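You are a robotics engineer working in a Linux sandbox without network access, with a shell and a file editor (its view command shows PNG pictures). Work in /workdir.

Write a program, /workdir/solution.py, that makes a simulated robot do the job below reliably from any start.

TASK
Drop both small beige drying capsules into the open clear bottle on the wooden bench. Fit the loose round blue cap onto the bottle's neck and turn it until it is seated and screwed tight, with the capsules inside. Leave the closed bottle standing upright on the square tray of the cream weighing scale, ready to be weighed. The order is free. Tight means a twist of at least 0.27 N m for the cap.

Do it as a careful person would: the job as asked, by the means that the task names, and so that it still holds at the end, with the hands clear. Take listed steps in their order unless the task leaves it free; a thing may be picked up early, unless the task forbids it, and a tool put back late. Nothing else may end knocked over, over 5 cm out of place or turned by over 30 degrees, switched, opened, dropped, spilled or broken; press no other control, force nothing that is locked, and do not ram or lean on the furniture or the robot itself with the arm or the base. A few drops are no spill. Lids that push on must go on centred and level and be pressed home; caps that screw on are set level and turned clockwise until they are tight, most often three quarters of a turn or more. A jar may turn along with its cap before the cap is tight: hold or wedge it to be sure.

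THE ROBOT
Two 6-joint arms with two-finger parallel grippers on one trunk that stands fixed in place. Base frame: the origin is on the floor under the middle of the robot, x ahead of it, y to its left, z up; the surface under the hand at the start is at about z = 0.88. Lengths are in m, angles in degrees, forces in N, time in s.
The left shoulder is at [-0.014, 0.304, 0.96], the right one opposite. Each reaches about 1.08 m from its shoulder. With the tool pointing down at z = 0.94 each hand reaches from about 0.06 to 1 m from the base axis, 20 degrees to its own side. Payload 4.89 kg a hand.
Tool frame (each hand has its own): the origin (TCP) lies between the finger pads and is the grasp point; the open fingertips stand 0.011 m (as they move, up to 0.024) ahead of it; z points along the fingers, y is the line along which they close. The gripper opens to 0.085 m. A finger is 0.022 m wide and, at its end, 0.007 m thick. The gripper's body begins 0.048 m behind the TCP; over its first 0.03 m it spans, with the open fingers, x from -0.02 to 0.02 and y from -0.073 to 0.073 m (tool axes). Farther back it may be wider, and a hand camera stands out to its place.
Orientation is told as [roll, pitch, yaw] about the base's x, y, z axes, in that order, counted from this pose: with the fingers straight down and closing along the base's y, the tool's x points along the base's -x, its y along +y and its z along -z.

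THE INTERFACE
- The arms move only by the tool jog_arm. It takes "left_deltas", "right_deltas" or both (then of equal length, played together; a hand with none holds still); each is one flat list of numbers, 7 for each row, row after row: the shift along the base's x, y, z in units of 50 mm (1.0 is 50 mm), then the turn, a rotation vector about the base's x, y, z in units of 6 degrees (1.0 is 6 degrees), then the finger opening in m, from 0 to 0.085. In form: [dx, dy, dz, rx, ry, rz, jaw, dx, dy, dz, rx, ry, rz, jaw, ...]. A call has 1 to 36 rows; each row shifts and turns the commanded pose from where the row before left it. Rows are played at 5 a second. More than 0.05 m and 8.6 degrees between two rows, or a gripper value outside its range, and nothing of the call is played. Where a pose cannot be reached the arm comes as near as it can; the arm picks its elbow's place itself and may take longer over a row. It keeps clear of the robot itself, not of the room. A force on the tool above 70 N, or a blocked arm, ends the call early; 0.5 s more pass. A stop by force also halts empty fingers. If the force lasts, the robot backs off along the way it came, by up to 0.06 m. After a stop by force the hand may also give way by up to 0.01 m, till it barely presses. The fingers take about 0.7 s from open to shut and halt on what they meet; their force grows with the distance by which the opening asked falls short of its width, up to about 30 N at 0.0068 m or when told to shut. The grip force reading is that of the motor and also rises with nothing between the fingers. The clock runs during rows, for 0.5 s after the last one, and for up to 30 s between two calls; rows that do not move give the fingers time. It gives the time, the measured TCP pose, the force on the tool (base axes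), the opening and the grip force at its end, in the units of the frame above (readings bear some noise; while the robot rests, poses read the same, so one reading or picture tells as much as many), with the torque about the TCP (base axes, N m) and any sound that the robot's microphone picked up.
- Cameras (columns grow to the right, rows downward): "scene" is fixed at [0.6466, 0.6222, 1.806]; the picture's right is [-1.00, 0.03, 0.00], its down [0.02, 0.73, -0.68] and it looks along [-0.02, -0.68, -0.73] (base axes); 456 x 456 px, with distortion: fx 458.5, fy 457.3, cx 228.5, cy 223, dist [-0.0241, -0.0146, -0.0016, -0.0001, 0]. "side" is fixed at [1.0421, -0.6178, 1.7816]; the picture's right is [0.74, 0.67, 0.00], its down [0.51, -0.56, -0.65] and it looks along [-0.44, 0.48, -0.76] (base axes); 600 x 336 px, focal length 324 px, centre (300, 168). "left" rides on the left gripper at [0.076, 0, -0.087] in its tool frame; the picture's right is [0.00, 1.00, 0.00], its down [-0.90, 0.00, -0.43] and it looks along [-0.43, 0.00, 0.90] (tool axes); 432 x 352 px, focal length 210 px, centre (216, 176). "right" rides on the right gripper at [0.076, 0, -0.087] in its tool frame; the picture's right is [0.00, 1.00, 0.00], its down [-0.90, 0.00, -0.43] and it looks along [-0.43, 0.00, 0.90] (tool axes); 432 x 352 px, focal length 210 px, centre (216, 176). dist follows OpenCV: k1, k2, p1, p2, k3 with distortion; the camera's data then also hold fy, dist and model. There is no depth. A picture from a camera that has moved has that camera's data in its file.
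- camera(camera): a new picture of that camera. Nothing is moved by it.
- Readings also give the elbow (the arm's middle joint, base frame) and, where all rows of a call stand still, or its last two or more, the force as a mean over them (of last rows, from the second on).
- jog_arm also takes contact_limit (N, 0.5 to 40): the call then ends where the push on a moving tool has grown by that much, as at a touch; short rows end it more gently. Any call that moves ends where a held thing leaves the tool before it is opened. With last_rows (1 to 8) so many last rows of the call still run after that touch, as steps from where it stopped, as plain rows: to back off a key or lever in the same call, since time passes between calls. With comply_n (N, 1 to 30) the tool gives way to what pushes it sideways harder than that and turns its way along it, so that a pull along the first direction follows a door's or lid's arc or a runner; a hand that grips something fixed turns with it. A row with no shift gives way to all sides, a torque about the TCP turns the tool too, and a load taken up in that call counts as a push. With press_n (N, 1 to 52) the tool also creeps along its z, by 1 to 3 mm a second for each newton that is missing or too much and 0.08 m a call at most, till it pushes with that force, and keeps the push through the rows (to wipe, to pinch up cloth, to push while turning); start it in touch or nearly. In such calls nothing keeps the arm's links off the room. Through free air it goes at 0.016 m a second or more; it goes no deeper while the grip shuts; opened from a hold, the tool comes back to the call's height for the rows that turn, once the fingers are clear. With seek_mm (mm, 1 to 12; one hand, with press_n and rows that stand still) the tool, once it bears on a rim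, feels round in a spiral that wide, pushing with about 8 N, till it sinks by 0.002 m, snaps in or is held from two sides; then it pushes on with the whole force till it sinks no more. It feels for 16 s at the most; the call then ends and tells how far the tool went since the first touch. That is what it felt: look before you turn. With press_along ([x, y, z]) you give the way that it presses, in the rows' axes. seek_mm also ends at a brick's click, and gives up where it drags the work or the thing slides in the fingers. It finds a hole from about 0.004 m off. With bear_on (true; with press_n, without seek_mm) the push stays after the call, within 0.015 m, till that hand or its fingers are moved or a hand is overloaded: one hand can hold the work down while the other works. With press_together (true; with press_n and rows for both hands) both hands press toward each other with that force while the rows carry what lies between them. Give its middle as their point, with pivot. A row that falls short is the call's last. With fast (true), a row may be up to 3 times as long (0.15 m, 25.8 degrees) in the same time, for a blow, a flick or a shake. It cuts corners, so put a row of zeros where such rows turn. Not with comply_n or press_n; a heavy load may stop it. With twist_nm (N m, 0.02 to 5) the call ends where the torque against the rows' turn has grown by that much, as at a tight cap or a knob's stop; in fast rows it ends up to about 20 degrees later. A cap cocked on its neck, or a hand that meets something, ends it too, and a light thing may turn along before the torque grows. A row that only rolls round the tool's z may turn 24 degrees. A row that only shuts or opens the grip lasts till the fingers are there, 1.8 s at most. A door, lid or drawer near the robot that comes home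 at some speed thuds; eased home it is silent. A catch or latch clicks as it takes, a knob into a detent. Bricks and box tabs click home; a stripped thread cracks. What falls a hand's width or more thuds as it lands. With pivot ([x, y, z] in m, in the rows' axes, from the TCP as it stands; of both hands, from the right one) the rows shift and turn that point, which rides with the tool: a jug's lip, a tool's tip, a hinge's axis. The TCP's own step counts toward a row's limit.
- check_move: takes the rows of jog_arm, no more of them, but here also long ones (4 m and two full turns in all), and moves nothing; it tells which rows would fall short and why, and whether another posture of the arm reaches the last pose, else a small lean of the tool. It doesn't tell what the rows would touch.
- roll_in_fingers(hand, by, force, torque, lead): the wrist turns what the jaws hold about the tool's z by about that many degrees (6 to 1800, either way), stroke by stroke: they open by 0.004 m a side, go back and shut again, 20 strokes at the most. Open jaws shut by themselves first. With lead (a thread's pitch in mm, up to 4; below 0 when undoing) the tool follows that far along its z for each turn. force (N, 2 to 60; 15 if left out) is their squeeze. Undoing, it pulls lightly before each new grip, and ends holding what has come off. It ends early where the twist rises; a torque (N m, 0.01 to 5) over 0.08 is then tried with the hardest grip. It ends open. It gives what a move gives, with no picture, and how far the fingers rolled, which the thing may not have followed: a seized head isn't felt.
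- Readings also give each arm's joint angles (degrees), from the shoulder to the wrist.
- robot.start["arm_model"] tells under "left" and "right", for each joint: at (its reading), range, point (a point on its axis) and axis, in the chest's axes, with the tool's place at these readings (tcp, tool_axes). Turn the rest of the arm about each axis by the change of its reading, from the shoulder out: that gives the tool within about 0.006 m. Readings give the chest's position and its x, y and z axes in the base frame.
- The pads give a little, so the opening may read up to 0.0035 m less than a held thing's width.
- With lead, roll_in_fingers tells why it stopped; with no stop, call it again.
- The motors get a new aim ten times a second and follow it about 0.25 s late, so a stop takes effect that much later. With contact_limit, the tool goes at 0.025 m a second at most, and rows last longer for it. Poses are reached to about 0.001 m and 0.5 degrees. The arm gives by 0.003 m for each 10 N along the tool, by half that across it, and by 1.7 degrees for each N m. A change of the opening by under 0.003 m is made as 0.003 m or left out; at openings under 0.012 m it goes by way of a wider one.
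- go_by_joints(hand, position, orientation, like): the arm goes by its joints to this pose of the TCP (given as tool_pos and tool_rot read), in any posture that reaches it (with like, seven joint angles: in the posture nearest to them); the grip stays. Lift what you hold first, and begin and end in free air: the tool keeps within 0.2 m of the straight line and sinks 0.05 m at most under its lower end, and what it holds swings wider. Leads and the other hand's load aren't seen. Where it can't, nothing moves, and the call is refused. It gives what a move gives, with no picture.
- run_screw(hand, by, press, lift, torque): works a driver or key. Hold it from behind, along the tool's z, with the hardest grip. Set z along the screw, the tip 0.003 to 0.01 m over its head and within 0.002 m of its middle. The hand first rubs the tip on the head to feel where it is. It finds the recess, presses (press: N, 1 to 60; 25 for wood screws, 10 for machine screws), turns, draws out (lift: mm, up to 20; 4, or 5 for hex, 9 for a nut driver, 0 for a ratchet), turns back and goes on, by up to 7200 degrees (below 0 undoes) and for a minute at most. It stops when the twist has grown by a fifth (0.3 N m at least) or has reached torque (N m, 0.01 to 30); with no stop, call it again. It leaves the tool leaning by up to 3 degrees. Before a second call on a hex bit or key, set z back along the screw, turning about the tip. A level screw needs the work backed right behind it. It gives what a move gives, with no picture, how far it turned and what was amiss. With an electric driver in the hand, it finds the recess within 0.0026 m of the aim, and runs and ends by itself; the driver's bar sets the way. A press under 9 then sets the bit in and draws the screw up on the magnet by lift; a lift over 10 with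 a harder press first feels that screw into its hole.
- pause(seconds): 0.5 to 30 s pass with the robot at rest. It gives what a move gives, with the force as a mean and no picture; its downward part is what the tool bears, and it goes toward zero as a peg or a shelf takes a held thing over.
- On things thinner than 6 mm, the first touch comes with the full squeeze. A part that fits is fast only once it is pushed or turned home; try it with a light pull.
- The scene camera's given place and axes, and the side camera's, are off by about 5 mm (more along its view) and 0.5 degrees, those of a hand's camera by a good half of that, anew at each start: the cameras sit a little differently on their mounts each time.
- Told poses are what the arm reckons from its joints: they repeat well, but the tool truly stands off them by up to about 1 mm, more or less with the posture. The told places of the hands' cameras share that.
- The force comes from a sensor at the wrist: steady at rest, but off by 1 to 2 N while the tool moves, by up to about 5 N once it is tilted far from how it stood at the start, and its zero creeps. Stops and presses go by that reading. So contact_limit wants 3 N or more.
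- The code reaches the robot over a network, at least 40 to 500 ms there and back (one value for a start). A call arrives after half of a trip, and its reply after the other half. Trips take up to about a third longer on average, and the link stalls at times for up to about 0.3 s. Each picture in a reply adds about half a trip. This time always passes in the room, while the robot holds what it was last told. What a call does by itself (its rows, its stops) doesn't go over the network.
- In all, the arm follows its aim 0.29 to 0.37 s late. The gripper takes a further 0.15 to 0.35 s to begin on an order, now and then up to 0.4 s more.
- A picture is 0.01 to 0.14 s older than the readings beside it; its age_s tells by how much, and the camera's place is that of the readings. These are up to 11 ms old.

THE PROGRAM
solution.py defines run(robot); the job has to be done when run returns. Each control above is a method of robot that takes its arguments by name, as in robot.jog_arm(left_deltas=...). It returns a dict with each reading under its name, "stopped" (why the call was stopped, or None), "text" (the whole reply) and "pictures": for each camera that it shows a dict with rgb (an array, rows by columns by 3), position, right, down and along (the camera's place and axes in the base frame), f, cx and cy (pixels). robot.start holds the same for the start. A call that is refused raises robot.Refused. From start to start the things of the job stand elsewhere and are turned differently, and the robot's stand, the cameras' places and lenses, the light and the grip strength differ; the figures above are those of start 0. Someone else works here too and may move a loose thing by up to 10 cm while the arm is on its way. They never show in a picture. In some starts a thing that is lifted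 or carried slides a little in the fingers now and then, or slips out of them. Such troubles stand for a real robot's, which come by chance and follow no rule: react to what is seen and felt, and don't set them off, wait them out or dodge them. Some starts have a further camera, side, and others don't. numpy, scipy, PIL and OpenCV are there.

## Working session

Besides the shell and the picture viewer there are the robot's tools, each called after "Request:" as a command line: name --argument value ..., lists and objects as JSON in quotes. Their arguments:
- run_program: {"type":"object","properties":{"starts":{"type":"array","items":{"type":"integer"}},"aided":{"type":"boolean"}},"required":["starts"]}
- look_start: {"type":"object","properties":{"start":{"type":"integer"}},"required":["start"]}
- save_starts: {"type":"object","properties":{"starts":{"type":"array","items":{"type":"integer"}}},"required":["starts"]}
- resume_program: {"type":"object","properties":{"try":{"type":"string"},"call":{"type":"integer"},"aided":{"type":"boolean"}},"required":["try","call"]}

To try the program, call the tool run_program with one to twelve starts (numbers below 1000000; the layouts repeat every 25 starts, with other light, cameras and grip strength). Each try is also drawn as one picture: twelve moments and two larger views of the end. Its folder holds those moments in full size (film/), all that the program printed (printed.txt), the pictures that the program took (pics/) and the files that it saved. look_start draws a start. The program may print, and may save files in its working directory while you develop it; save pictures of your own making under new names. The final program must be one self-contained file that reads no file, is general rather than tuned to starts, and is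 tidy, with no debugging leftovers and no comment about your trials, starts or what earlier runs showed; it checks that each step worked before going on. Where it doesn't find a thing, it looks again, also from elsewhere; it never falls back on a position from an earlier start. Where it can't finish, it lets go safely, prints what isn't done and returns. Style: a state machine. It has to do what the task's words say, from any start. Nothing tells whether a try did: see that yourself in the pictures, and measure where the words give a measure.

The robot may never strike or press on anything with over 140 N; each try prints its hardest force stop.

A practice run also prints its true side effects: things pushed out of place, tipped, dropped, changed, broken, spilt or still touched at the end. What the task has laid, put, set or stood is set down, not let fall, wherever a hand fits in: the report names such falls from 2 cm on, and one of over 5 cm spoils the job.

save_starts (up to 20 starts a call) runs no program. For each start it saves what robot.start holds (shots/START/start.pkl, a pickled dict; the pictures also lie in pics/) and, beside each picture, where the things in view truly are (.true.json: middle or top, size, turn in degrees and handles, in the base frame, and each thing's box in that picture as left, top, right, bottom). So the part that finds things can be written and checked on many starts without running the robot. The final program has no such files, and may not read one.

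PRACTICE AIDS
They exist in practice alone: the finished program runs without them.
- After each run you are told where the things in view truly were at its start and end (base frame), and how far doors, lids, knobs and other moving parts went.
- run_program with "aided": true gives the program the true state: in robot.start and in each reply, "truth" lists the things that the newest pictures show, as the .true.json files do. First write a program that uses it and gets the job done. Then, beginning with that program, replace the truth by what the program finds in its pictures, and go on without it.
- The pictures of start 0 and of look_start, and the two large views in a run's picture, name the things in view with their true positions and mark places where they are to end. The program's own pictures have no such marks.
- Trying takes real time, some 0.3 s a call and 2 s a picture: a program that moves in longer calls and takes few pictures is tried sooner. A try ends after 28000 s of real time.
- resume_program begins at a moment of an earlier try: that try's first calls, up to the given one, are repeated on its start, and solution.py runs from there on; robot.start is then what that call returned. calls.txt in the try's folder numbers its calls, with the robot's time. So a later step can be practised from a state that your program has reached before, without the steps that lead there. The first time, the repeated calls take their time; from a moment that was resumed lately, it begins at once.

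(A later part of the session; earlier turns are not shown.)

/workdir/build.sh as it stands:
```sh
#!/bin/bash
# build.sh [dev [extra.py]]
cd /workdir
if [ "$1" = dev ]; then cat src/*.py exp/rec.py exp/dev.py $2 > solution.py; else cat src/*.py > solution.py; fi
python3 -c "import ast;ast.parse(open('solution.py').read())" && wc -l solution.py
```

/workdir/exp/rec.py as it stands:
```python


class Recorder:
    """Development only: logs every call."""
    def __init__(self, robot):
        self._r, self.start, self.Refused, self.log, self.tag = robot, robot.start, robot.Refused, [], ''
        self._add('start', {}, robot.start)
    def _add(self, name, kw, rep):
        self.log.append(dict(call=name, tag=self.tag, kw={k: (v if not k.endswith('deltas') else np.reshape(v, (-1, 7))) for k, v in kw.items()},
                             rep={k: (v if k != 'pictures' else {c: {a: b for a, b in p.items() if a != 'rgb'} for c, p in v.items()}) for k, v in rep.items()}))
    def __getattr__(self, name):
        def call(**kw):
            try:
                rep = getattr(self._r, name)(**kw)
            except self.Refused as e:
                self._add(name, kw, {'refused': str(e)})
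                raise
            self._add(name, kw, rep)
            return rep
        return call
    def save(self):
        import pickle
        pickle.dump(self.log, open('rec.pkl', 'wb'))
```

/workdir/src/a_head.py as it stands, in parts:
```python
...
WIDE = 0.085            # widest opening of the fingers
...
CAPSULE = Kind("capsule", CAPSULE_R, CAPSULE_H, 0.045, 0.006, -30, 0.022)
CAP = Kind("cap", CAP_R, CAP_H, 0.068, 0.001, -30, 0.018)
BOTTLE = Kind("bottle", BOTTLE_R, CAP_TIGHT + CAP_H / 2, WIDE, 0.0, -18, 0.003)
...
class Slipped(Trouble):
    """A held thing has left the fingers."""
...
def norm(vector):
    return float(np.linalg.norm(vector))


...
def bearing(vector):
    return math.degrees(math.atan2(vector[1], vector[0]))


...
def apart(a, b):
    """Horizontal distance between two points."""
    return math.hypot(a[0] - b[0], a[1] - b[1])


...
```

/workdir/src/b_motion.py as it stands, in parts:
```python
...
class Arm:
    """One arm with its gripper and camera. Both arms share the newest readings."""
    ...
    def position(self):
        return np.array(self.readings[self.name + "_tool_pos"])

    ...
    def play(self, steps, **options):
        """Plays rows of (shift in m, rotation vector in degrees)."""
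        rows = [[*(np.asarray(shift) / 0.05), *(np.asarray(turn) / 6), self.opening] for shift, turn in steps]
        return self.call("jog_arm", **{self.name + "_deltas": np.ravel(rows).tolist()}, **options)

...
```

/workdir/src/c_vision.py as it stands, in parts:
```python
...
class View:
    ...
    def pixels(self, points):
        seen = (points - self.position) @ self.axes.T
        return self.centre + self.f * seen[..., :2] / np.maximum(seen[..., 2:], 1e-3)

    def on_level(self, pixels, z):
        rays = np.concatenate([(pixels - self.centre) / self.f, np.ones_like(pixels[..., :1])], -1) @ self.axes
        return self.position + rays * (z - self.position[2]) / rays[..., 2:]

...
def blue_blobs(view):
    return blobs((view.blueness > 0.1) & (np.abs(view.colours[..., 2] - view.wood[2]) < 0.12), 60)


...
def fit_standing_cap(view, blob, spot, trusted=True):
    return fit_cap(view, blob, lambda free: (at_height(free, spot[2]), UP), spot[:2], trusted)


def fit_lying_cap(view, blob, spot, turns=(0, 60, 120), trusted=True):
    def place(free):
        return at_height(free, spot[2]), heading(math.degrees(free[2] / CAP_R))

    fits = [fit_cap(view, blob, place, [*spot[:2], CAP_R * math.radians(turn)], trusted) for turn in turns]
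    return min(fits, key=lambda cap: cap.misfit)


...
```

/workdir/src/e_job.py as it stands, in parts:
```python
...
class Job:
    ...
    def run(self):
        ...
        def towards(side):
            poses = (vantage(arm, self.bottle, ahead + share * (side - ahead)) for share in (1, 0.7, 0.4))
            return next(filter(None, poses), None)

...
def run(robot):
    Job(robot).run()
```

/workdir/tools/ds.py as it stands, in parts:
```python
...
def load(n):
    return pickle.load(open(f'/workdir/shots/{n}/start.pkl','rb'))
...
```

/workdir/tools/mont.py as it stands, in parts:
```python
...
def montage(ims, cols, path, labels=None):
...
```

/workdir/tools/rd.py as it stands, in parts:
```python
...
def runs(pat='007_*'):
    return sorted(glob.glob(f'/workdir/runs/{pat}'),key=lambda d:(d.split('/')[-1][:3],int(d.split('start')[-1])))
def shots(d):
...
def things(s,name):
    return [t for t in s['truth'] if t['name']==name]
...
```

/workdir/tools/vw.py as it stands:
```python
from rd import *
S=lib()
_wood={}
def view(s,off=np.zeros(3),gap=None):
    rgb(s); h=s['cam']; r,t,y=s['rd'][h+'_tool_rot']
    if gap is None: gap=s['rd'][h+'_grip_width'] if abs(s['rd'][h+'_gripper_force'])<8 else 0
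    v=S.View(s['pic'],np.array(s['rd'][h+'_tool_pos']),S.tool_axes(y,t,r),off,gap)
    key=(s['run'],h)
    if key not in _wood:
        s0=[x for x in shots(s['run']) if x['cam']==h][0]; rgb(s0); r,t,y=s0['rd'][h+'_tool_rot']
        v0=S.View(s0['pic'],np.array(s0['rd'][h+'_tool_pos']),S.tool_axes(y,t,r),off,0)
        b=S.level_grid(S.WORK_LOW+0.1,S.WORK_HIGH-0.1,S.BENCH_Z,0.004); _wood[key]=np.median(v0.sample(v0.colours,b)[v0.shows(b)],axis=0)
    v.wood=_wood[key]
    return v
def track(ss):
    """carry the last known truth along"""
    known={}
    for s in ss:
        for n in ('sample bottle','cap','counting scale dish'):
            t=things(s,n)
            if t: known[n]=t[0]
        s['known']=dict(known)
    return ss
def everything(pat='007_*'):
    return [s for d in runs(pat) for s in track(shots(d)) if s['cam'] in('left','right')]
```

```bash
cd /workdir; cat > exp/e8.py <<'E'


DROP_KINDS = (CAPSULE, CAP, BOTTLE)


def DEV(job):
    """lets each kind go once in mid-carry"""
    rng = np.random.default_rng(int(abs(job.left.position.sum()) * 1e5))
    todo = {CAPSULE: rng.integers(0, 2), CAP: rng.integers(0, 2), BOTTLE: rng.integers(0, 3)}
    todo = {k: v for k, v in todo.items() if k in DROP_KINDS}
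    plain = Arm.move

    def move(arm, goal, speed=0.22, opening=None):
        kind = arm.load and arm.load.kind
        if kind in todo and (kind is not BOTTLE or arm.sideways) and norm(goal.at - arm.position) > 0.04:
            todo[kind] -= 1
            if todo[kind] < 0:
                del todo[kind]
                start = arm.pose
                share = rng.uniform(0.3, 0.9)
                there = start.towards(goal, share)
                plain(arm, replace(there, tilt=there.tilt - rng.uniform(0, 14 if kind is BOTTLE else 40)), speed)
                arm.load, arm.opening = None, WIDE
                way = (goal.at - start.at) / norm(goal.at - start.at)
                arm.play([(way * 0.006, np.zeros(3))] * 3)
                print('DROP', kind.name, arm.position.round(2))
                raise Slipped(kind, arm.position)
        return plain(arm, goal, speed, opening)

    Arm.move = move
    job.run()
E
./build.sh dev exp/e8.py
```

```text
1772 solution.py
```

Request:
run_program --starts '[0,1,2,4,5,6]' --aided true

```text
start 0: the program ran to its end; ended at 572 s after 268 calls; force stops 0; side effects: count bolt was pushed out of place; picture: runs/013_start0/film.png
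truly, at the start (base frame, m): desiccant capsule middle [0.354, -0.311, 0.895], turned -127.0 degrees; sample bottle middle [0.499, -0.111, 0.948], turned 69.0 degrees; desiccant capsule middle [0.411, -0.173, 0.895], turned -68.0 degrees; counting scale dish top [0.97, -0.17, 0.975], turned -90.0 degrees; cap middle [0.358, 0.19, 0.893], turned -90.0 degrees; ground spacer middle [0.528, 0.2, 0.886], turned -78.0 degrees; hex bolt middle [0.618, -0.307, 0.887], turned -91.0 degrees; hex bolt middle [0.58, -0.174, 0.887], turned -89.0 degrees; sanding block middle [0.448, 0.31, 0.895], turned -10.0 degrees; large nut middle [0.592, -0.097, 0.888], turned -96.0 degrees; hex bolt middle [0.669, -0.307, 0.887], turned -96.0 degrees; battery pack middle [0.68, -0.43, 0.909], turned -90.0 degrees; hex bolt middle [0.703, -0.174, 0.887], turned -83.0 degrees; large nut middle [0.683, -0.05, 0.888], turned -96.0 degrees
truly, at the end (base frame, m): desiccant capsule middle [0.952, -0.189, 0.994], turned -3.0 degrees; sample bottle middle [0.958, -0.168, 1.042], turned -70.0 degrees; desiccant capsule middle [0.952, -0.182, 1.018], turned 156.0 degrees; counting scale dish top [0.97, -0.17, 0.974], turned -90.0 degrees; cap middle [0.958, -0.168, 1.103], turned -161.0 degrees; counting scale zero button middle [0.805, -0.195, 0.93], slid to -0.0 (shut 0.0, open 0.004); counting scale piece dial middle [0.798, -0.258, 0.922], turned to 0.0 degrees (shut 0.0, open 180.0); counting scale pan middle [0.97, -0.17, 0.978], slid to 0.0011 (shut -0.003, open 0.014); counting scale switch middle [0.87, -0.312, 0.922], turned to -0.0 degrees (shut 0.0, open 90.0); hex bolt middle [0.703, -0.174, 0.887], turned -83.0 degrees; large nut middle [0.682, -0.096, 0.888], turned -97.0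 degrees; hex bolt middle [0.669, -0.307, 0.887], turned -96.0 degrees; large nut middle [0.729, -0.051, 0.888], turned -86.0 degrees; large nut middle [0.683, -0.05, 0.888], turned -96.0 degrees; hex bolt middle [0.618, -0.307, 0.887], turned -91.0 degrees; large nut middle [0.593, -0.104, 0.888], turned -102.0 degrees
truly, parts that move: thickness gauge switch turns from 0 (shut) to 90 (open) degrees: 0 at the start, 0 to 0 on the way, 0 at the end; thickness gauge lever turns from 0 (shut) to 70 (open) degrees: -0 at the start, -0 to -0 on the way, -0 at the end; thickness gauge plunger slides from 0 (shut) to 58 (open) mm: -0 at the start, -0 to -0 on the way, -0 at the end; hand tapper crank turns from 0 (shut) to 2345 (open) degrees: 0 at the start, 0 to 0 on the way, 0 at the end; hand tapper spindle slides from 0 (shut) to 11 (open) mm: 0 at the start, 0 to 0 on the way, 0 at the end; counting scale zero button slides from 0 (shut) to 4 (open) mm: -0 at the start, -0 to -0 on the way, -0 at the end; counting scale piece dial turns from 0 (shut) to 180 (open) degrees: 0 at the start, 0 to 0 on the way, 0 at the end; counting scale switch turns from 0 (shut) to 90 (open) degrees: -0 at the start, -0 to -0 on the way, -0 at the end
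DROP capsule [ 0.49 -0.15  1.08]
Could not drop the capsule into the bottle: the capsule slipped out of the fingers.
DROP cap [0.36 0.19 0.99]
Could not set the cap on the neck: the cap slipped out of the fingers.
The cap went round by 410 degrees and took 0.50 N m.
DROP bottle [ 0.6  -0.15  1.11]
Could not stand the bottle on the tray: the bottle slipped out of the fingers.
Could not stand up what has fallen: the bottle slipped out of the fingers.
Done: the closed bottle stands on the tray with both capsules in it.
surv find_tray pick_caps drop_caps pick_caps drop_caps surv pick_caps stan_up stan_up pick_caps drop_caps hold_bott pick_cap seat_cap surv pick_cap hold_bott seat_cap scre_cap carr_bott surv stan_up surv stan_up stan_up hold_bott carr_bott cpu 11

start 1: the program ran to its end; ended at 314 s after 164 calls; force stops 0; side effects: none; picture: runs/013_start1/film.png
truly, at the start (base frame, m): desiccant capsule middle [0.316, -0.34, 0.895], turned 78.0 degrees; sample bottle middle [0.657, 0.078, 0.948], turned 109.0 degrees; desiccant capsule middle [0.455, 0.049, 0.895], turned -70.0 degrees; counting scale dish top [0.97, -0.17, 0.975], turned -90.0 degrees; cap middle [0.461, 0.19, 0.893], turned -90.0 degrees; sanding block middle [0.551, 0.31, 0.895], turned -10.0 degrees; ground spacer middle [0.631, 0.2, 0.886], turned -78.0 degrees
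truly, at the end (base frame, m): desiccant capsule middle [0.663, 0.069, 0.894], turned 79.0 degrees; sample bottle middle [0.657, 0.078, 0.948], turned 109.0 degrees; desiccant capsule middle [0.639, 0.08, 0.894], turned 166.0 degrees; counting scale dish top [0.97, -0.17, 0.975], turned -90.0 degrees; ground spacer middle [0.631, 0.2, 0.886], turned -77.0 degrees; sanding block middle [0.551, 0.31, 0.895], turned -10.0 degrees; large nut middle [0.683, -0.05, 0.888], turned -96.0 degrees; large nut middle [0.592, -0.096, 0.888], turned -96.0 degrees; cap middle [0.692, 0.218, 0.893], turned -98.0 degrees; large nut middle [0.729, -0.05, 0.888], turned -86.0 degrees; large nut middle [0.682, -0.096, 0.888], turned -97.0 degrees; hex bolt middle [0.58, -0.174, 0.887], turned -89.0 degrees; hex bolt middle [0.703, -0.174, 0.887], turned -83.0 degrees; thickness gauge switch middle [0.923, 0.13, 1.058], turned to 0.0 degrees (shut 0.0, open 90.0); square nut blank middle [0.6, 0.43, 0.885], turned -90.0 degrees; counting scale zero button middle [0.805, -0.195, 0.93], slid to -0.0 (shut 0.0, open 0.004)
truly, parts that move: thickness gauge switch turns from 0 (shut) to 90 (open) degrees: 0 at the start, 0 to 0 on the way, 0 at the end; thickness gauge lever turns from 0 (shut) to 70 (open) degrees: -0 at the start, -0 to -0 on the way, -0 at the end; thickness gauge plunger slides from 0 (shut) to 58 (open) mm: -0 at the start, -0 to -0 on the way, -0 at the end; hand tapper crank turns from 0 (shut) to 2345 (open) degrees: 0 at the start, 0 to 0 on the way, 0 at the end; hand tapper spindle slides from 0 (shut) to 11 (open) mm: 0 at the start, 0 to 0 on the way, 0 at the end; counting scale zero button slides from 0 (shut) to 4 (open) mm: -0 at the start, -0 to -0 on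 the way, -0 at the end; counting scale piece dial turns from 0 (shut) to 180 (open) degrees: 0 at the start, 0 to 0 on the way, 0 at the end; counting scale switch turns from 0 (shut) to 90 (open) degrees: -0 at the start, -0 to -0 on the way, -0 at the end
DROP capsule [ 0.52 -0.09  1.08]
Could not drop the capsule into the bottle: the capsule slipped out of the fingers.
DROP cap [0.54 0.16 1.08]
Could not set the cap on the neck: the cap slipped out of the fingers.
Could not look over the bench: the right arm refused a move: row 1 steps farther than a row can; nothing moved.
Could not look over the bench: the right arm refused a move: row 1 steps farther than a row can; nothing moved.
Could not look over the bench: the right arm refused a move: row 1 steps farther than a row can; nothing moved.
Could not look over the bench: the right arm refused a move: row 1 steps farther than a row can; nothing moved.
Could not look over the bench: the right arm refused a move: row 1 steps farther than a row can; nothing moved.
Could not look over the bench: the right arm refused a move: row 1 steps farther than a row can; nothing moved.
Not done: the cap is not on the bottle; the bottle does not stand on the tray.
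surv find_tray pick_caps drop_caps pick_caps drop_caps surv pick_caps stan_up stan_up pick_caps drop_caps hold_bott pick_cap seat_cap surv surv surv surv surv surv cpu 6

start 2: the program ran to its end; ended at 548 s after 252 calls; force stops 0; side effects: none; picture: runs/013_start2/film.png
truly, at the start (base frame, m): desiccant capsule middle [0.37, -0.316, 0.895], turned -79.0 degrees; sample bottle middle [0.525, 0.034, 0.948], turned -90.0 degrees; desiccant capsule middle [0.457, 0.037, 0.895], turned -160.0 degrees; counting scale dish top [0.92, -0.17, 0.975], turned -90.0 degrees; cap middle [0.404, 0.19, 0.893], turned -90.0 degrees; ground spacer middle [0.574, 0.2, 0.886], turned -78.0 degrees; sanding block middle [0.494, 0.31, 0.895], turned -10.0 degrees; large nut middle [0.542, -0.096, 0.888], turned -96.0 degrees; large nut middle [0.633, -0.05, 0.888], turned -96.0 degrees; square nut blank middle [0.55, 0.43, 0.885], turned -90.0 degrees; hex bolt middle [0.53, -0.174, 0.887], turned -89.0 degrees; large nut middle [0.679, -0.05, 0.888], turned -86.0 degrees; large nut middle [0.632, -0.096, 0.888], turned -97.0 degrees; thickness gauge switch middle [0.873, 0.13, 1.058], turned to 0.0 degrees (shut 0.0, open 90.0)
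truly, at the end (base frame, m): desiccant capsule middle [0.912, -0.154, 0.994], turned -138.0 degrees; sample bottle middle [0.907, -0.174, 1.042], turned -174.0 degrees; desiccant capsule middle [0.908, -0.193, 0.988], turned -85.0 degrees; counting scale dish top [0.92, -0.17, 0.974], turned -90.0 degrees; cap middle [0.907, -0.174, 1.103], turned -174.0 degrees; counting scale zero button middle [0.755, -0.195, 0.93], slid to -0.0 (shut 0.0, open 0.004); counting scale piece dial middle [0.748, -0.258, 0.922], turned to 0.0 degrees (shut 0.0, open 180.0); counting scale pan middle [0.92, -0.17, 0.978], slid to 0.001 (shut -0.003, open 0.014); counting scale switch middle [0.82, -0.312, 0.922], turned to -0.0 degrees (shut 0.0, open 90.0); hex bolt middle [0.676, -0.192, 0.887], turned -106.0 degrees; hex bolt middle [0.619, -0.306, 0.887], turned -96.0 degrees; large nut middle [0.62, -0.091, 0.888], turned -107.0 degrees; large nut middle [0.679, -0.05, 0.888], turned -86.0 degrees; large nut middle [0.633, -0.05, 0.888], turned -96.0 degrees; hex bolt middle [0.568, -0.307, 0.887], turned -91.0 degrees; hex bolt middle [0.53, -0.174, 0.887], turned -89.0 degrees
truly, parts that move: thickness gauge switch turns from 0 (shut) to 90 (open) degrees: 0 at the start, 0 to 0 on the way, 0 at the end; thickness gauge lever turns from 0 (shut) to 70 (open) degrees: -0 at the start, -0 to -0 on the way, -0 at the end; hand tapper crank turns from 0 (shut) to 2345 (open) degrees: 0 at the start, 0 to 0 on the way, 0 at the end; thickness gauge plunger slides from 0 (shut) to 58 (open) mm: -0 at the start, -0 to -0 on the way, -0 at the end; hand tapper spindle slides from 0 (shut) to 11 (open) mm: 0 at the start, 0 to 0 on the way, 0 at the end; hand tapper carriage slides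 from 0 (shut) to 100 (open) mm: 0 at the start, 0 to 0 on the way, 0 at the end; hand tapper oiler button slides from 0 (shut) to 4 (open) mm: -0 at the start, -0 to -0 on the way, -0 at the end; dowel collar steel dowel slides from 0 (shut) to 13 (open) mm: 0 at the start, 0 to 0 on the way, 0 at the end
DROP capsule [ 0.37 -0.32  0.98]
Could not drop the capsule into the bottle: the capsule slipped out of the fingers.
DROP cap [0.4  0.19 0.99]
Could not set the cap on the neck: the cap slipped out of the fingers.
The cap went round by 463 degrees and took 0.47 N m.
DROP bottle [ 0.59 -0.11  1.11]
Could not stand the bottle on the tray: the bottle slipped out of the fingers.
Done: the closed bottle stands on the tray with both capsules in it.
surv find_tray pick_caps drop_caps pick_caps drop_caps surv stan_up stan_up pick_caps drop_caps hold_bott pick_cap seat_cap surv pick_cap hold_bott seat_cap scre_cap carr_bott surv stan_up stan_up hold_bott carr_bott cpu 10

start 4: the program ran to its end; ended at 856 s after 343 calls; force stops 0; side effects: none; picture: runs/013_start4/film.png
truly, at the start (base frame, m): desiccant capsule middle [0.478, 0.121, 0.895], turned -115.0 degrees; sample bottle middle [0.734, 0.082, 0.948], turned 32.0 degrees; desiccant capsule middle [0.396, -0.126, 0.895], turned -171.0 degrees; counting scale dish top [0.92, -0.17, 0.975], turned -90.0 degrees; cap middle [0.546, 0.19, 0.893], turned -90.0 degrees; sanding block middle [0.636, 0.31, 0.895], turned -10.0 degrees; square nut blank middle [0.55, 0.43, 0.885], turned -90.0 degrees; ground spacer middle [0.716, 0.2, 0.886], turned -78.0 degrees
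truly, at the end (base frame, m): desiccant capsule middle [0.746, 0.092, 0.894], turned 30.0 degrees; sample bottle middle [0.735, 0.081, 0.948], turned 31.0 degrees; desiccant capsule middle [0.729, 0.083, 0.902], turned 179.0 degrees; counting scale dish top [0.92, -0.17, 0.975], turned -90.0 degrees; cap middle [0.586, 0.234, 0.904], turned -21.0 degrees; sanding block middle [0.636, 0.31, 0.895], turned -10.0 degrees; ground spacer middle [0.716, 0.2, 0.886], turned -78.0 degrees; square nut blank middle [0.55, 0.43, 0.885], turned -90.0 degrees; thickness gauge switch middle [0.873, 0.13, 1.058], turned to 0.0 degrees (shut 0.0, open 90.0); hand tapper carriage middle [0.806, 0.38, 0.914], slid to 0.0 (shut 0.0, open 0.1); square nut blank middle [0.61, 0.48, 0.885], turned -90.0 degrees; hand tapper crank middle [0.91, 0.346, 1.134], turned to 0.0 degrees (shut 0.0, open 2345.0); large nut middle [0.633, -0.05, 0.888], turned -96.0 degrees; large nut middle [0.679, -0.051, 0.888], turned -86.0 degrees; hand tapper spindle middle [0.91, 0.38, 1.028], slid to 0.0 (shut 0.0, open 0.011); dowel collar steel dowel middle [0.6, 0.58, 0.917], slid to 0.0 (shut 0.0, open 0.013)
truly, parts that move: thickness gauge switch turns from 0 (shut) to 90 (open) degrees: 0 at the start, 0 to 0 on the way, 0 at the end; thickness gauge lever turns from 0 (shut) to 70 (open) degrees: -0 at the start, -0 to -0 on the way, -0 at the end; hand tapper crank turns from 0 (shut) to 2345 (open) degrees: 0 at the start, 0 to 0 on the way, 0 at the end; thickness gauge plunger slides from 0 (shut) to 58 (open) mm: -0 at the start, -0 to -0 on the way, -0 at the end; hand tapper spindle slides from 0 (shut) to 11 (open) mm: 0 at the start, 0 to 0 on the way, 0 at the end; dowel collar steel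 dowel slides from 0 (shut) to 13 (open) mm: 0 at the start, 0 to 0 on the way, 0 at the end; bush housing bronze bush slides from 0 (shut) to 17 (open) mm: 0 at the start, 0 to 0 on the way, 0 at the end; counting scale zero button slides from 0 (shut) to 4 (open) mm: -0 at the start, -0 to -0 on the way, -0 at the end
DROP capsule [ 0.4  -0.13  1.02]
Could not drop the capsule into the bottle: the capsule slipped out of the fingers.
DROP cap [0.65 0.15 1.08]
Could not set the cap on the neck: the cap slipped out of the fingers.
Could not stand up what has fallen: the fingers closed to 26 mm, which is not the cap.
Could not stand up what has fallen: the fingers closed to 26 mm, which is not the cap.
Could not pick up the cap: the fingers closed to 26 mm, which is not the cap.
Could not pick up the cap: the fingers closed to 26 mm, which is not the cap.
Could not pick up the cap: the fingers closed to 26 mm, which is not the cap.
Could not stand up what has fallen: the fingers closed to 53 mm, which is not the cap.
Could not stand up what has fallen: the fingers closed to 53 mm, which is not the cap.
Could not stand up what has fallen: the fingers closed to 53 mm, which is not the cap.
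Could not stand up what has fallen: the fingers closed to 53 mm, which is not the cap.
Not done: the cap is not on the bottle; the bottle does not stand on the tray.
surv find_tray pick_caps drop_caps pick_caps drop_caps surv pick_caps stan_up stan_up pick_caps drop_caps hold_bott pick_cap seat_cap surv stan_up stan_up pick_cap stan_up surv stan_up pick_cap stan_up surv pick_cap surv pick_cap surv pick_cap surv pick_cap stan_up surv pick_cap stan_up surv pick_cap stan_up surv stan_up cpu 20

start 5: the program ran to its end; ended at 950 s after 346 calls; force stops 0; side effects: none; picture: runs/013_start5/film.png
truly, at the start (base frame, m): desiccant capsule middle [0.455, -0.267, 0.895], turned 0.0 degrees; sample bottle middle [0.366, 0.167, 0.948], turned 77.0 degrees; desiccant capsule middle [0.494, 0.033, 0.895], turned 104.0 degrees; counting scale dish top [0.92, -0.12, 0.975], turned -90.0 degrees; hex bolt middle [0.568, -0.257, 0.887], turned -91.0 degrees; hex bolt middle [0.53, -0.124, 0.887], turned -89.0 degrees; hex bolt middle [0.619, -0.257, 0.887], turned -96.0 degrees; large nut middle [0.542, -0.047, 0.888], turned -96.0 degrees; hex bolt middle [0.653, -0.124, 0.887], turned -83.0 degrees; counting scale piece dial middle [0.748, -0.208, 0.922], turned to 0.0 degrees (shut 0.0, open 180.0); battery pack middle [0.63, -0.38, 0.909], turned -90.0 degrees; counting scale zero button middle [0.755, -0.145, 0.93], slid to -0.0 (shut 0.0, open 0.004); large nut middle [0.632, -0.046, 0.888], turned -97.0 degrees; cap middle [0.444, 0.24, 0.893], turned -90.0 degrees; sanding block middle [0.534, 0.36, 0.895], turned -10.0 degrees; large nut middle [0.633, 0.0, 0.888], turned -96.0 degrees
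truly, at the end (base frame, m): desiccant capsule middle [0.36, 0.15, 0.9], turned -32.0 degrees; sample bottle middle [0.366, 0.167, 0.948], turned 77.0 degrees; desiccant capsule middle [0.36, 0.181, 0.894], turned -72.0 degrees; counting scale dish top [0.92, -0.12, 0.975], turned -90.0 degrees; cap middle [0.52, 0.103, 0.904], turned 19.0 degrees; large nut middle [0.633, 0.0, 0.888], turned -96.0 degrees; large nut middle [0.542, -0.047, 0.888], turned -96.0 degrees; ground spacer middle [0.614, 0.25, 0.886], turned -78.0 degrees; large nut middle [0.679, -0.001, 0.888], turned -86.0 degrees; large nut middle [0.632, -0.046, 0.888], turned -97.0 degrees; hex bolt middle [0.53, -0.124, 0.887], turned -89.0 degrees; sanding block middle [0.534, 0.36, 0.895], turned -10.0 degrees; hex bolt middle [0.653, -0.124, 0.887], turned -83.0 degrees; thickness gauge switch middle [0.873, 0.18, 1.058], turned to 0.0 degrees (shut 0.0, open 90.0); square nut blank middle [0.55, 0.48, 0.885], turned -90.0 degrees; dowel collar steel dowel middle [0.6, 0.63, 0.917], slid to 0.0 (shut 0.0, open 0.013)
truly, parts that move: counting scale piece dial turns from 0 (shut) to 180 (open) degrees: 0 at the start, 0 to 0 on the way, 0 at the end; counting scale zero button slides from 0 (shut) to 4 (open) mm: -0 at the start, -0 to -0 on the way, -0 at the end; thickness gauge switch turns from 0 (shut) to 90 (open) degrees: 0 at the start, 0 to 0 on the way, 0 at the end; thickness gauge lever turns from 0 (shut) to 70 (open) degrees: -0 at the start, -0 to -0 on the way, -0 at the end; thickness gauge plunger slides from 0 (shut) to 58 (open) mm: -0 at the start, -0 to -0 on the way, -0 at the end; hand tapper crank turns from 0 (shut) to 2345 (open) degrees: 0 at the start, 0 to 0 on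 the way, 0 at the end; counting scale switch turns from 0 (shut) to 90 (open) degrees: -0 at the start, -0 to -0 on the way, -0 at the end; counting scale pan slides from -3 (shut) to 14 (open) mm: 0 at the start, 0 to 0 on the way, 0 at the end
DROP capsule [ 0.42 -0.04  1.08]
Could not drop the capsule into the bottle: the capsule slipped out of the fingers.
Could not pick up a capsule: it is no longer where it was.
DROP cap [0.44 0.24 0.99]
Could not set the cap on the neck: the cap slipped out of the fingers.
Could not stand up what has fallen: the cap slipped out of the fingers.
Could not stand up what has fallen: the cap slipped out of the fingers.
Not done: the cap is not on the bottle; the bottle does not stand on the tray.
surv find_tray pick_caps drop_caps pick_caps drop_caps pick_caps surv pick_caps stan_up stan_up pick_caps drop_caps hold_bott pick_cap seat_cap surv pick_cap stan_up surv stan_up surv stan_up stan_up pick_cap stan_up pick_cap stan_up pick_cap stan_up pick_cap stan_up pick_cap stan_up pick_cap stan_up pick_cap stan_up pick_cap stan_up pick_cap stan_up pick_cap stan_up pick_cap stan_up pick_cap stan_up pick_cap stan_up pick_cap stan_up pick_cap stan_up pick_cap stan_up pick_cap stan_up pick_cap stan_up pick_cap stan_up pick_cap stan_up pick_cap stan_up pick_cap stan_up pick_cap stan_up cpu 26

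start 6: the program ran to its end; ended at 384 s after 186 calls; force stops 0; side effects: none; picture: runs/013_start6/film.png
truly, at the start (base frame, m): desiccant capsule middle [0.278, -0.373, 0.895], turned 77.0 degrees; sample bottle middle [0.37, 0.018, 0.948], turned 33.0 degrees; desiccant capsule middle [0.314, 0.14, 0.895], turned 105.0 degrees; counting scale dish top [0.87, -0.17, 0.975], turned -90.0 degrees; hex bolt middle [0.48, -0.174, 0.887], turned -89.0 degrees; large nut middle [0.492, -0.097, 0.888], turned -96.0 degrees; hex bolt middle [0.518, -0.307, 0.887], turned -91.0 degrees; large nut middle [0.582, -0.096, 0.888], turned -97.0 degrees; hex bolt middle [0.603, -0.174, 0.887], turned -83.0 degrees; hex bolt middle [0.569, -0.307, 0.887], turned -96.0 degrees; large nut middle [0.583, -0.05, 0.888], turned -96.0 degrees; counting scale zero button middle [0.705, -0.195, 0.93], slid to -0.0 (shut 0.0, open 0.004); cap middle [0.43, 0.134, 0.893], turned -90.0 degrees; counting scale piece dial middle [0.698, -0.258, 0.922], turned to 0.0 degrees (shut 0.0, open 180.0); large nut middle [0.629, -0.051, 0.888], turned -86.0 degrees
truly, at the end (base frame, m): desiccant capsule middle [0.872, -0.189, 0.988], turned 107.0 degrees; sample bottle middle [0.866, -0.172, 1.042], turned -2.0 degrees; desiccant capsule middle [0.862, -0.171, 0.996], turned 1.0 degrees; counting scale dish top [0.87, -0.17, 0.974], turned -90.0 degrees; cap middle [0.866, -0.172, 1.103], turned -49.0 degrees; counting scale zero button middle [0.705, -0.195, 0.93], slid to -0.0 (shut 0.0, open 0.004); counting scale piece dial middle [0.698, -0.258, 0.922], turned to 0.0 degrees (shut 0.0, open 180.0); counting scale pan middle [0.87, -0.17, 0.978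], slid to 0.001 (shut -0.003, open 0.014); counting scale switch middle [0.77, -0.312, 0.922], turned to -0.0 degrees (shut 0.0, open 90.0); hex bolt middle [0.603, -0.174, 0.887], turned -83.0 degrees; large nut middle [0.582, -0.096, 0.888], turned -97.0 degrees; hex bolt middle [0.569, -0.307, 0.887], turned -96.0 degrees; large nut middle [0.629, -0.051, 0.888], turned -86.0 degrees; large nut middle [0.583, -0.05, 0.888], turned -96.0 degrees; hex bolt middle [0.518, -0.307, 0.887], turned -91.0 degrees; hex bolt middle [0.48, -0.174, 0.887], turned -89.0 degrees
truly, parts that move: counting scale zero button slides from 0 (shut) to 4 (open) mm: -0 at the start, -0 to -0 on the way, -0 at the end; counting scale piece dial turns from 0 (shut) to 180 (open) degrees: 0 at the start, 0 to 0 on the way, 0 at the end; thickness gauge switch turns from 0 (shut) to 90 (open) degrees: 0 at the start, 0 to 0 on the way, 0 at the end; thickness gauge lever turns from 0 (shut) to 70 (open) degrees: -0 at the start, -0 to -0 on the way, -0 at the end; hand tapper crank turns from 0 (shut) to 2345 (open) degrees: 0 at the start, 0 to 0 on the way, 0 at the end; thickness gauge plunger slides from 0 (shut) to 58 (open) mm: -0 at the start, -0 to -0 on the way, -0 at the end; hand tapper spindle slides from 0 (shut) to 11 (open) mm: 0 at the start, 0 to 0 on the way, 0 at the end; hand tapper carriage slides from 0 (shut) to 100 (open) mm: 0 at the start, 0 to 0 on the way, 0 at the end
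Could not drop the capsule into the bottle: the right hand did not get there: it fell short.
DROP cap [0.43 0.13 1.04]
Could not set the cap on the neck: the cap slipped out of the fingers.
The cap went round by 411 degrees and took 0.47 N m.
DROP bottle [0.37 0.02 1.03]
Could not stand the bottle on the tray: the bottle slipped out of the fingers.
Done: the closed bottle stands on the tray with both capsules in it.
surv find_tray pick_caps drop_caps drop_caps pick_caps drop_caps hold_bott pick_cap seat_cap surv pick_cap hold_bott seat_cap scre_cap carr_bott surv stan_up hold_bott carr_bott cpu 7
```

```bash
cd /workdir; python3 tools/tl.py 013_start1 128,146 | cut -c1-210; echo; python3 tools/tl.py 013_start6 drop_capsule | head -8 | cut -c1-230; echo; python3 tools/tl.py 013_start0 stand_up | sed -n '22,60p' | cut -c1-200
```

```text
128 pick_cap/pick l  [ 461.2  189.5 1080.6] [  0.3  -0.5 -30.1] w68.5 F [-0.2 -0.7 -0.1] Tz0.00  
129 pick_cap/pick l  [461.4 189.8 955.2] [  0.    0.1 -29.6] w68.5 F [0.3 0.1 0.2] Tz0.01  
130 pick_cap/pick/spot CAM l desicca[663.  69. 894.] sample [657.  78. 948.] desicca[639.  80. 894.] cap[461. 190. 893.]
131 pick_cap/pick/close_in l {'contact_limit': 5} [460.3 189.5 907.3] [  0.    0.2 -29.6] w68.5 F [0.  0.1 0.5] Tz0.02  
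132 pick_cap/pick l  [460.2 189.4 907.5] [  0.    0.1 -29.6] w46.8 F [-0.3  0.1  0.5] Tz0.02  
133 seat_cap/sight_bottle l  [ 459.7  189.5 1079.8] [  0.    0.1 -29.6] w46.8 F [ 0.1 -0.2 -0.5] Tz-0.03 [-0.1  0.  14.5] 
134 seat_cap/sight_bottle l  [ 526.9  164.7 1080.2] [ -0.3 -26.1  10.8] w46.8 F [-1.1  0.  -0.1] Tz-0.08 [-0.1  0.  14.5] 
135 seat_cap/sight_bottle l  [ 543.4  158.4 1079.6] [ -0.3 -26.   10.8] w84.8 F [-1.2 -0.3  0. ] Tz-0.06  
136 recover r {'seconds': 2} [655.9  77.  937.8] [   0.6   77.8 -149.2] w68.0 F [ 3.5  3.9 -0.7] Tz-0.21 [-56.3  -0.   13.3] 
137 recover l  [ 543.2  158.5 1079.6] [ -0.3 -26.1  10.8] w84.8 F [-1.3 -0.3 -0.4] Tz-0.06  
138 survey/let_go_of_bottle r  [655.9  77.  937.8] [   0.6   77.8 -149.2] w85.3 F [ 3.7  4.  -0.7] Tz-0.24  
139 survey/let_go_of_bottle/withdraw r  [597.4  42.2 952.9] [  -2.5   78.1 -151.7] w85.3 F [ 4.4  4.5 -1.2] Tz-0.25  
140 survey/let_go_of_bottle/withdraw r  [ 597.4   41.9 1104.9] [  15.9   78.7 -136.1] w84.8 F [  3.7   2.5 -25. ] Tz-0.20  
141 survey/use/park r  [ 597.4   41.9 1104.9] [  15.9   78.7 -136.1] w84.8 F [  3.7   2.5 -25. ] Tz-0.20  row 1 steps farther than a row can; nothing moved
142 recover r {'seconds': 2} [ 597.8   42.3 1105.7] [  16.4   78.9 -135.6] w84.8 F [  3.8   2.6 -25.2] Tz-0.23  
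143 recover l  [ 543.8  157.5 1092.1] [ -4.  -25.7  12.4] w85.7 F [-0.9  1.9 23.9] Tz-0.09  
144 recover r  [ 597.8   42.3 1105.7] [  16.4   78.9 -135.6] w84.8 F [  3.8   2.3 -25.3] Tz-0.19  
145 survey/use/park r  [ 597.8   42.3 1105.7] [  16.4   78.9 -135.6] w84.8 F [  3.8   2.3 -25.3] Tz-0.19  row 1 steps farther than a row can; nothing moved
146 recover r {'seconds': 2} [ 597.8   42.3 1105.7] [  16.4   78.9 -135.6] w84.8 F [  3.7   2.4 -25.1] Tz-0.20  

34 drop_capsule/sight_bottle r  [ 278.8 -372.5  946.9] [-0.1 -9.1 12.4] w18.6 F [ 0.2 -0.2  0.5] Tz0.00 [-0.1 -0.  18.8] 
38 drop_capsule/sight_bottle r  [ 394.8   48.  1079.7] [ 0.4 -0.4 49.8] w18.6 F [0.  0.  0.4] Tz0.00 [-0.1 -0.  18.8] 
39 drop_capsule/sight_bottle CAM r desicca[ 394.   48. 1061.] sample [370.  18. 948.] desicca[314. 140. 895.] cap[430. 134. 893.]
40 drop_capsule r  [ 370.2   18.3 1062. ] [ 0.   0.2 49.8] w18.6 F [-0.1  1.   0.6] Tz0.00 [-0.1 -0.  18.8] 
41 drop_capsule/check_mouth CAM r desicca[ 370.   18. 1043.] sample [370.  18. 948.] desicca[314. 140. 895.] cap[430. 134. 893.]
42 drop_capsule r {'contact_limit': 4} [ 370.3   18.6 1044.3] [ 0.   0.2 49.8] w18.6 F [0.4 0.4 0.9] Tz0.00 [-0.1 -0.  18.8] 
43 drop_capsule r  [ 370.3   18.6 1044.3] [ 0.   0.2 49.8] w34.6 F [0.5 0.4 1. ] Tz0.00  
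44 drop_capsule r  [ 370.3   18.2 1079.6] [ 0.   0.2 49.8] w34.6 F [-0.1  0.3 -0.3] Tz-0.01  

214 stand_up/pick/spot CAM l desicca[534.  80. 893.] sample [511.  63. 914.] desicca[513.  59. 892.] cap[466.  22. 913.]
215 stand_up/pick/close_in l {'contact_limit': 5} [508.3  61.8 918.4] [  0.5 -18.1  44.7] w84.8 F [-0.4 -0.5  0.5] Tz0.02  
216 stand_up/pick l  [508.3  61.8 918.9] [  0.3 -18.1  44.8] w67.9 F [-0.9  0.2  2.8] Tz0.03  
217 stand_up l  [ 508.3   61.6 1074.9] [  0.  -18.1  44.7] w17.5 F [ 0.  -0.7  0. ] Tz0.03 [ 0.9 -0.   3.8] stopped in row 9 (left hand): the held thing left the tool; the commanded pose is now the 
224 stand_up/inspect/use/park l  [ 360.4  499.6 1199.3] [0.1 0.  0. ] w85.2 F [ 0.5 -1.4 -0.7] Tz0.00  
225 stand_up/inspect r  [ 452.7  -19.4 1080.1] [-0.1  0.2 45.5] w84.8 F [ 0.1 -0.8  0.4] Tz-0.02  
226 stand_up/inspect/spot CAM r desicca[522.  34. 893.] sample [489.  10. 914.] desicca[489.  10. 899.] cap[443. -29. 913.]
227 stand_up/pick r  [ 485.7    9.8 1079.9] [ -0.1 -18.3  40.7] w84.8 F [-1.   0.   0.4] Tz-0.04  
228 stand_up/pick/close_in r {'contact_limit': 5} [486.4   9.9 977.5] [ -0.1 -18.3  40.7] w84.8 F [-0.9 -0.1  1. ] Tz-0.01  
229 stand_up/pick/spot CAM r desicca[522.  34. 893.] sample [489.  10. 914.] desicca[489.  10. 899.] cap[443. -29. 913.]
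230 stand_up/pick/close_in r {'contact_limit': 5} [486.3   7.5 917.2] [ -0.1 -18.3  40.7] w84.8 F [-1.2 -0.2  1. ] Tz-0.04  
231 stand_up/pick r  [486.2   7.6 917.3] [ -0.1 -18.4  40.7] w67.6 F [-0.8 -0.4  1. ] Tz-0.03  
232 stand_up r  [ 486.3    7.4 1079.7] [ -0.1 -18.3  40.7] w67.6 F [-0.9  0.  -2.7] Tz-0.03 [-0.4  0.   2.6] 
233 stand_up r  [ 480.3    2.7 1080. ] [  0.1 -18.   84.7] w67.2 F [-0.7  0.  -2.1] Tz-0.09 [-0.4  0.   2.6] 
234 stand_up r  [ 480.5    3.  1080. ] [ 0.  72.  84.9] w67.2 F [ 1.4  0.4 -3. ] Tz-0.10 [-0.4  0.   2.6] 
235 stand_up/set_down r  [480.2   2.8 976. ] [ 0.  71.9 84.9] w67.2 F [ 1.3  0.4 -2.4] Tz-0.07 [-0.4  0.   2.6] 
236 stand_up/set_down r {'contact_limit': 4} [480.6   2.6 954.1] [ 0.1 71.9 84.9] w67.2 F [ 1.5  0.5 -0.1] Tz-0.13 [-0.4  0.   2.6] stopped in row 13 (right hand): the force on the tool changed by as 
237 stand_up/set_down r  [480.6   2.6 954.1] [ 0.1 71.9 84.9] w84.8 F [1.4 0.9 0. ] Tz-0.11  
238 stand_up r  [ 480.3    2.  1080.3] [ 0.1 71.9 84.9] w84.8 F [ 1.2  0.5 -0.2] Tz-0.10  
239 stand_up r  [ 480.2    3.3 1080.3] [ 0.   0.3 85.1] w84.8 F [-0.1 -0.1  0.4] Tz-0.01  
240 stand_up/inspect/use/park r  [ 380.2 -550.7 1199.8] [-0.1 -0.4  0.2] w84.8 F [ 0.2 -0.2  0.4] Tz-0.01  
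241 stand_up/inspect l  [ 496.8  -16.1 1079.9] [ -0.1  -0.1 -44.7] w85.2 F [ 0.2  0.4 -0.8] Tz-0.01  
242 stand_up/inspect/spot CAM l desicca[481. -33. 900.] sample [480. -12. 948.] desicca[478. -27. 924.] cap[ 480.  -12. 1009.]
```

```bash
cd /workdir; cat > /tmp/ev3.py <<'E'
import sys; sys.path.insert(0,'/workdir/tools')
from vw import *
ims=[];L=[]
for d in runs('013_start4')+runs('013_start5'):
    n=0
    for s in track(shots(d)):
        if s['cam'] not in('left','right') or 'spot' not in s['tag']: continue
        t=things(s,'cap')
        if not t or t[0]['centre'][2]<0.9 or t[0]['centre'][2]>0.91: continue
        n+=1
        if n>12: break
        v=view(s); c=np.array(t[0]['centre'])
        bl=[b for b in S.blue_blobs(v) if S.norm(b.mean(0)-v.pixels(c))<25]
        if not bl: print(s['name'],'no blob'); continue
        b=bl[0]; st=S.fit_standing_cap(v,b,v.on_level(b.mean(0),0.893)); sp=v.on_level(b.mean(0),0.9035)
        ly=[S.fit_lying_cap(v,b,sp,[a]) for a in (0,60,120)]
        sl=np.degrees(np.arctan2(S.apart(v.position,c),v.position[2]-c[2]))
        print(s['name'],s['tag'][-18:],'sl %d d %.2f'%(sl,S.norm(v.position-c)),'st %.1f'%(st.misfit*1e3),[(round(x.misfit*1e3,1),round(S.bearing(x.axis)%180)) for x in ly],{k:t[0][k] for k in t[0] if k in('tilt','turn','yaw')})
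        px=v.pixels(c); R=int(v.f*0.045/S.norm(v.position-c))
        im=cv2.getRectSubPix(v.rgb,(2*R,2*R),tuple(map(float,px))); im=cv2.resize(im,(160,160)).astype(np.uint8)
        hull=cv2.convexHull(((b-px+R)*80/R).astype(np.int32)); cv2.polylines(im,[hull],True,(255,0,0),1)
        ims.append(im); L.append(s['name'])
montage(ims,8,'view/a.png',L)
E
python3 /tmp/ev3.py | sed 's/np.float64//g'
```

```text
4:196_l nd_up/inspect/spot sl 15 d 0.27 st 1.7 [((1.5), 99), ((1.5), 99), ((1.5), 99)] {'yaw': 11.0, 'tilt': 90}
4:198_l k_cap/inspect/spot sl 13 d 0.27 st 1.6 [((1.6), 105), ((1.6), 105), ((1.6), 105)] {'yaw': 11.0, 'tilt': 90}
4:201_l nd_up/inspect/spot sl 13 d 0.27 st 1.6 [((1.4), 101), ((1.4), 101), ((1.4), 101)] {'yaw': 11.0, 'tilt': 90}
4:204_l stand_up/pick/spot sl 51 d 0.15 st 1.7 [((2.3), 45), ((1.1), 99), ((1.1), 99)] {'yaw': 11.0, 'tilt': 90}
4:208_l stand_up/pick/spot sl 49 d 0.14 st 1.6 [((1.8), 25), ((1.1), 97), ((1.1), 97)] {'yaw': 11.0, 'tilt': 90}
4:220_l nd_up/inspect/spot sl 14 d 0.27 st 1.6 [((3.5), 17), ((1.4), 76), ((1.4), 76)] {'yaw': -12.0, 'tilt': 90}
4:222_l k_cap/inspect/spot sl 13 d 0.27 st 1.5 [((3.5), 0), ((1.3), 80), ((1.3), 80)] {'yaw': -12.0, 'tilt': 90}
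4:225_l nd_up/inspect/spot sl 14 d 0.27 st 1.5 [((3.4), 7), ((1.3), 73), ((1.3), 73)] {'yaw': -12.0, 'tilt': 90}
4:228_l stand_up/pick/spot sl 51 d 0.15 st 1.7 [((2.5), 16), ((1.0), 87), ((1.0), 87)] {'yaw': -12.0, 'tilt': 90}
4:232_l stand_up/pick/spot sl 49 d 0.14 st 2.0 [((2.2), 6), ((1.2), 77), ((1.2), 77)] {'yaw': -12.0, 'tilt': 90}
4:244_l k_cap/inspect/spot sl 13 d 0.27 st 1.3 [((1.2), 73), ((1.2), 73), ((1.2), 73)] {'yaw': -14.0, 'tilt': 90}
4:247_l pick_cap/pick/spot sl 27 d 0.16 st 1.3 [((2.4), 156), ((1.2), 73), ((1.2), 73)] {'yaw': -14.0, 'tilt': 90}
5:249_r nd_up/inspect/spot sl 14 d 0.27 st 1.4 [((1.3), 112), ((1.3), 112), ((1.3), 112)] {'yaw': 19.0, 'tilt': 90}
5:252_l k_cap/inspect/spot sl 14 d 0.27 st 1.4 [((1.0), 107), ((1.0), 107), ((1.0), 107)] {'yaw': 19.0, 'tilt': 90}
5:255_r nd_up/inspect/spot sl 14 d 0.27 st 1.3 [((1.2), 111), ((1.2), 111), ((1.2), 111)] {'yaw': 19.0, 'tilt': 90}
5:259_l k_cap/inspect/spot sl 14 d 0.27 st 1.3 [((1.0), 106), ((1.0), 106), ((1.0), 106)] {'yaw': 19.0, 'tilt': 90}
5:262_r nd_up/inspect/spot sl 14 d 0.27 st 1.4 [((1.3), 113), ((1.3), 112), ((1.3), 112)] {'yaw': 19.0, 'tilt': 90}
5:265_l k_cap/inspect/spot sl 15 d 0.27 st 1.3 [((1.2), 105), ((1.2), 105), ((1.2), 106)] {'yaw': 19.0, 'tilt': 90}
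5:269_r nd_up/inspect/spot sl 14 d 0.27 st 1.4 [((1.1), 112), ((1.1), 112), ((1.1), 112)] {'yaw': 19.0, 'tilt': 90}
5:272_l k_cap/inspect/spot sl 15 d 0.27 st 1.4 [((1.0), 105), ((1.0), 106), ((1.0), 106)] {'yaw': 19.0, 'tilt': 90}
5:275_r nd_up/inspect/spot sl 14 d 0.27 st 1.4 [((1.1), 109), ((1.1), 109), ((1.1), 109)] {'yaw': 19.0, 'tilt': 90}
5:279_l k_cap/inspect/spot sl 14 d 0.27 st 1.3 [((1.0), 108), ((1.0), 108), ((1.0), 108)] {'yaw': 19.0, 'tilt': 90}
5:282_r nd_up/inspect/spot sl 14 d 0.27 st 1.3 [((3.3), 154), ((1.0), 106), ((1.0), 106)] {'yaw': 19.0, 'tilt': 90}
5:285_l k_cap/inspect/spot sl 15 d 0.27 st 1.4 [((1.1), 106), ((1.1), 106), ((1.1), 106)] {'yaw': 19.0, 'tilt': 90}
```

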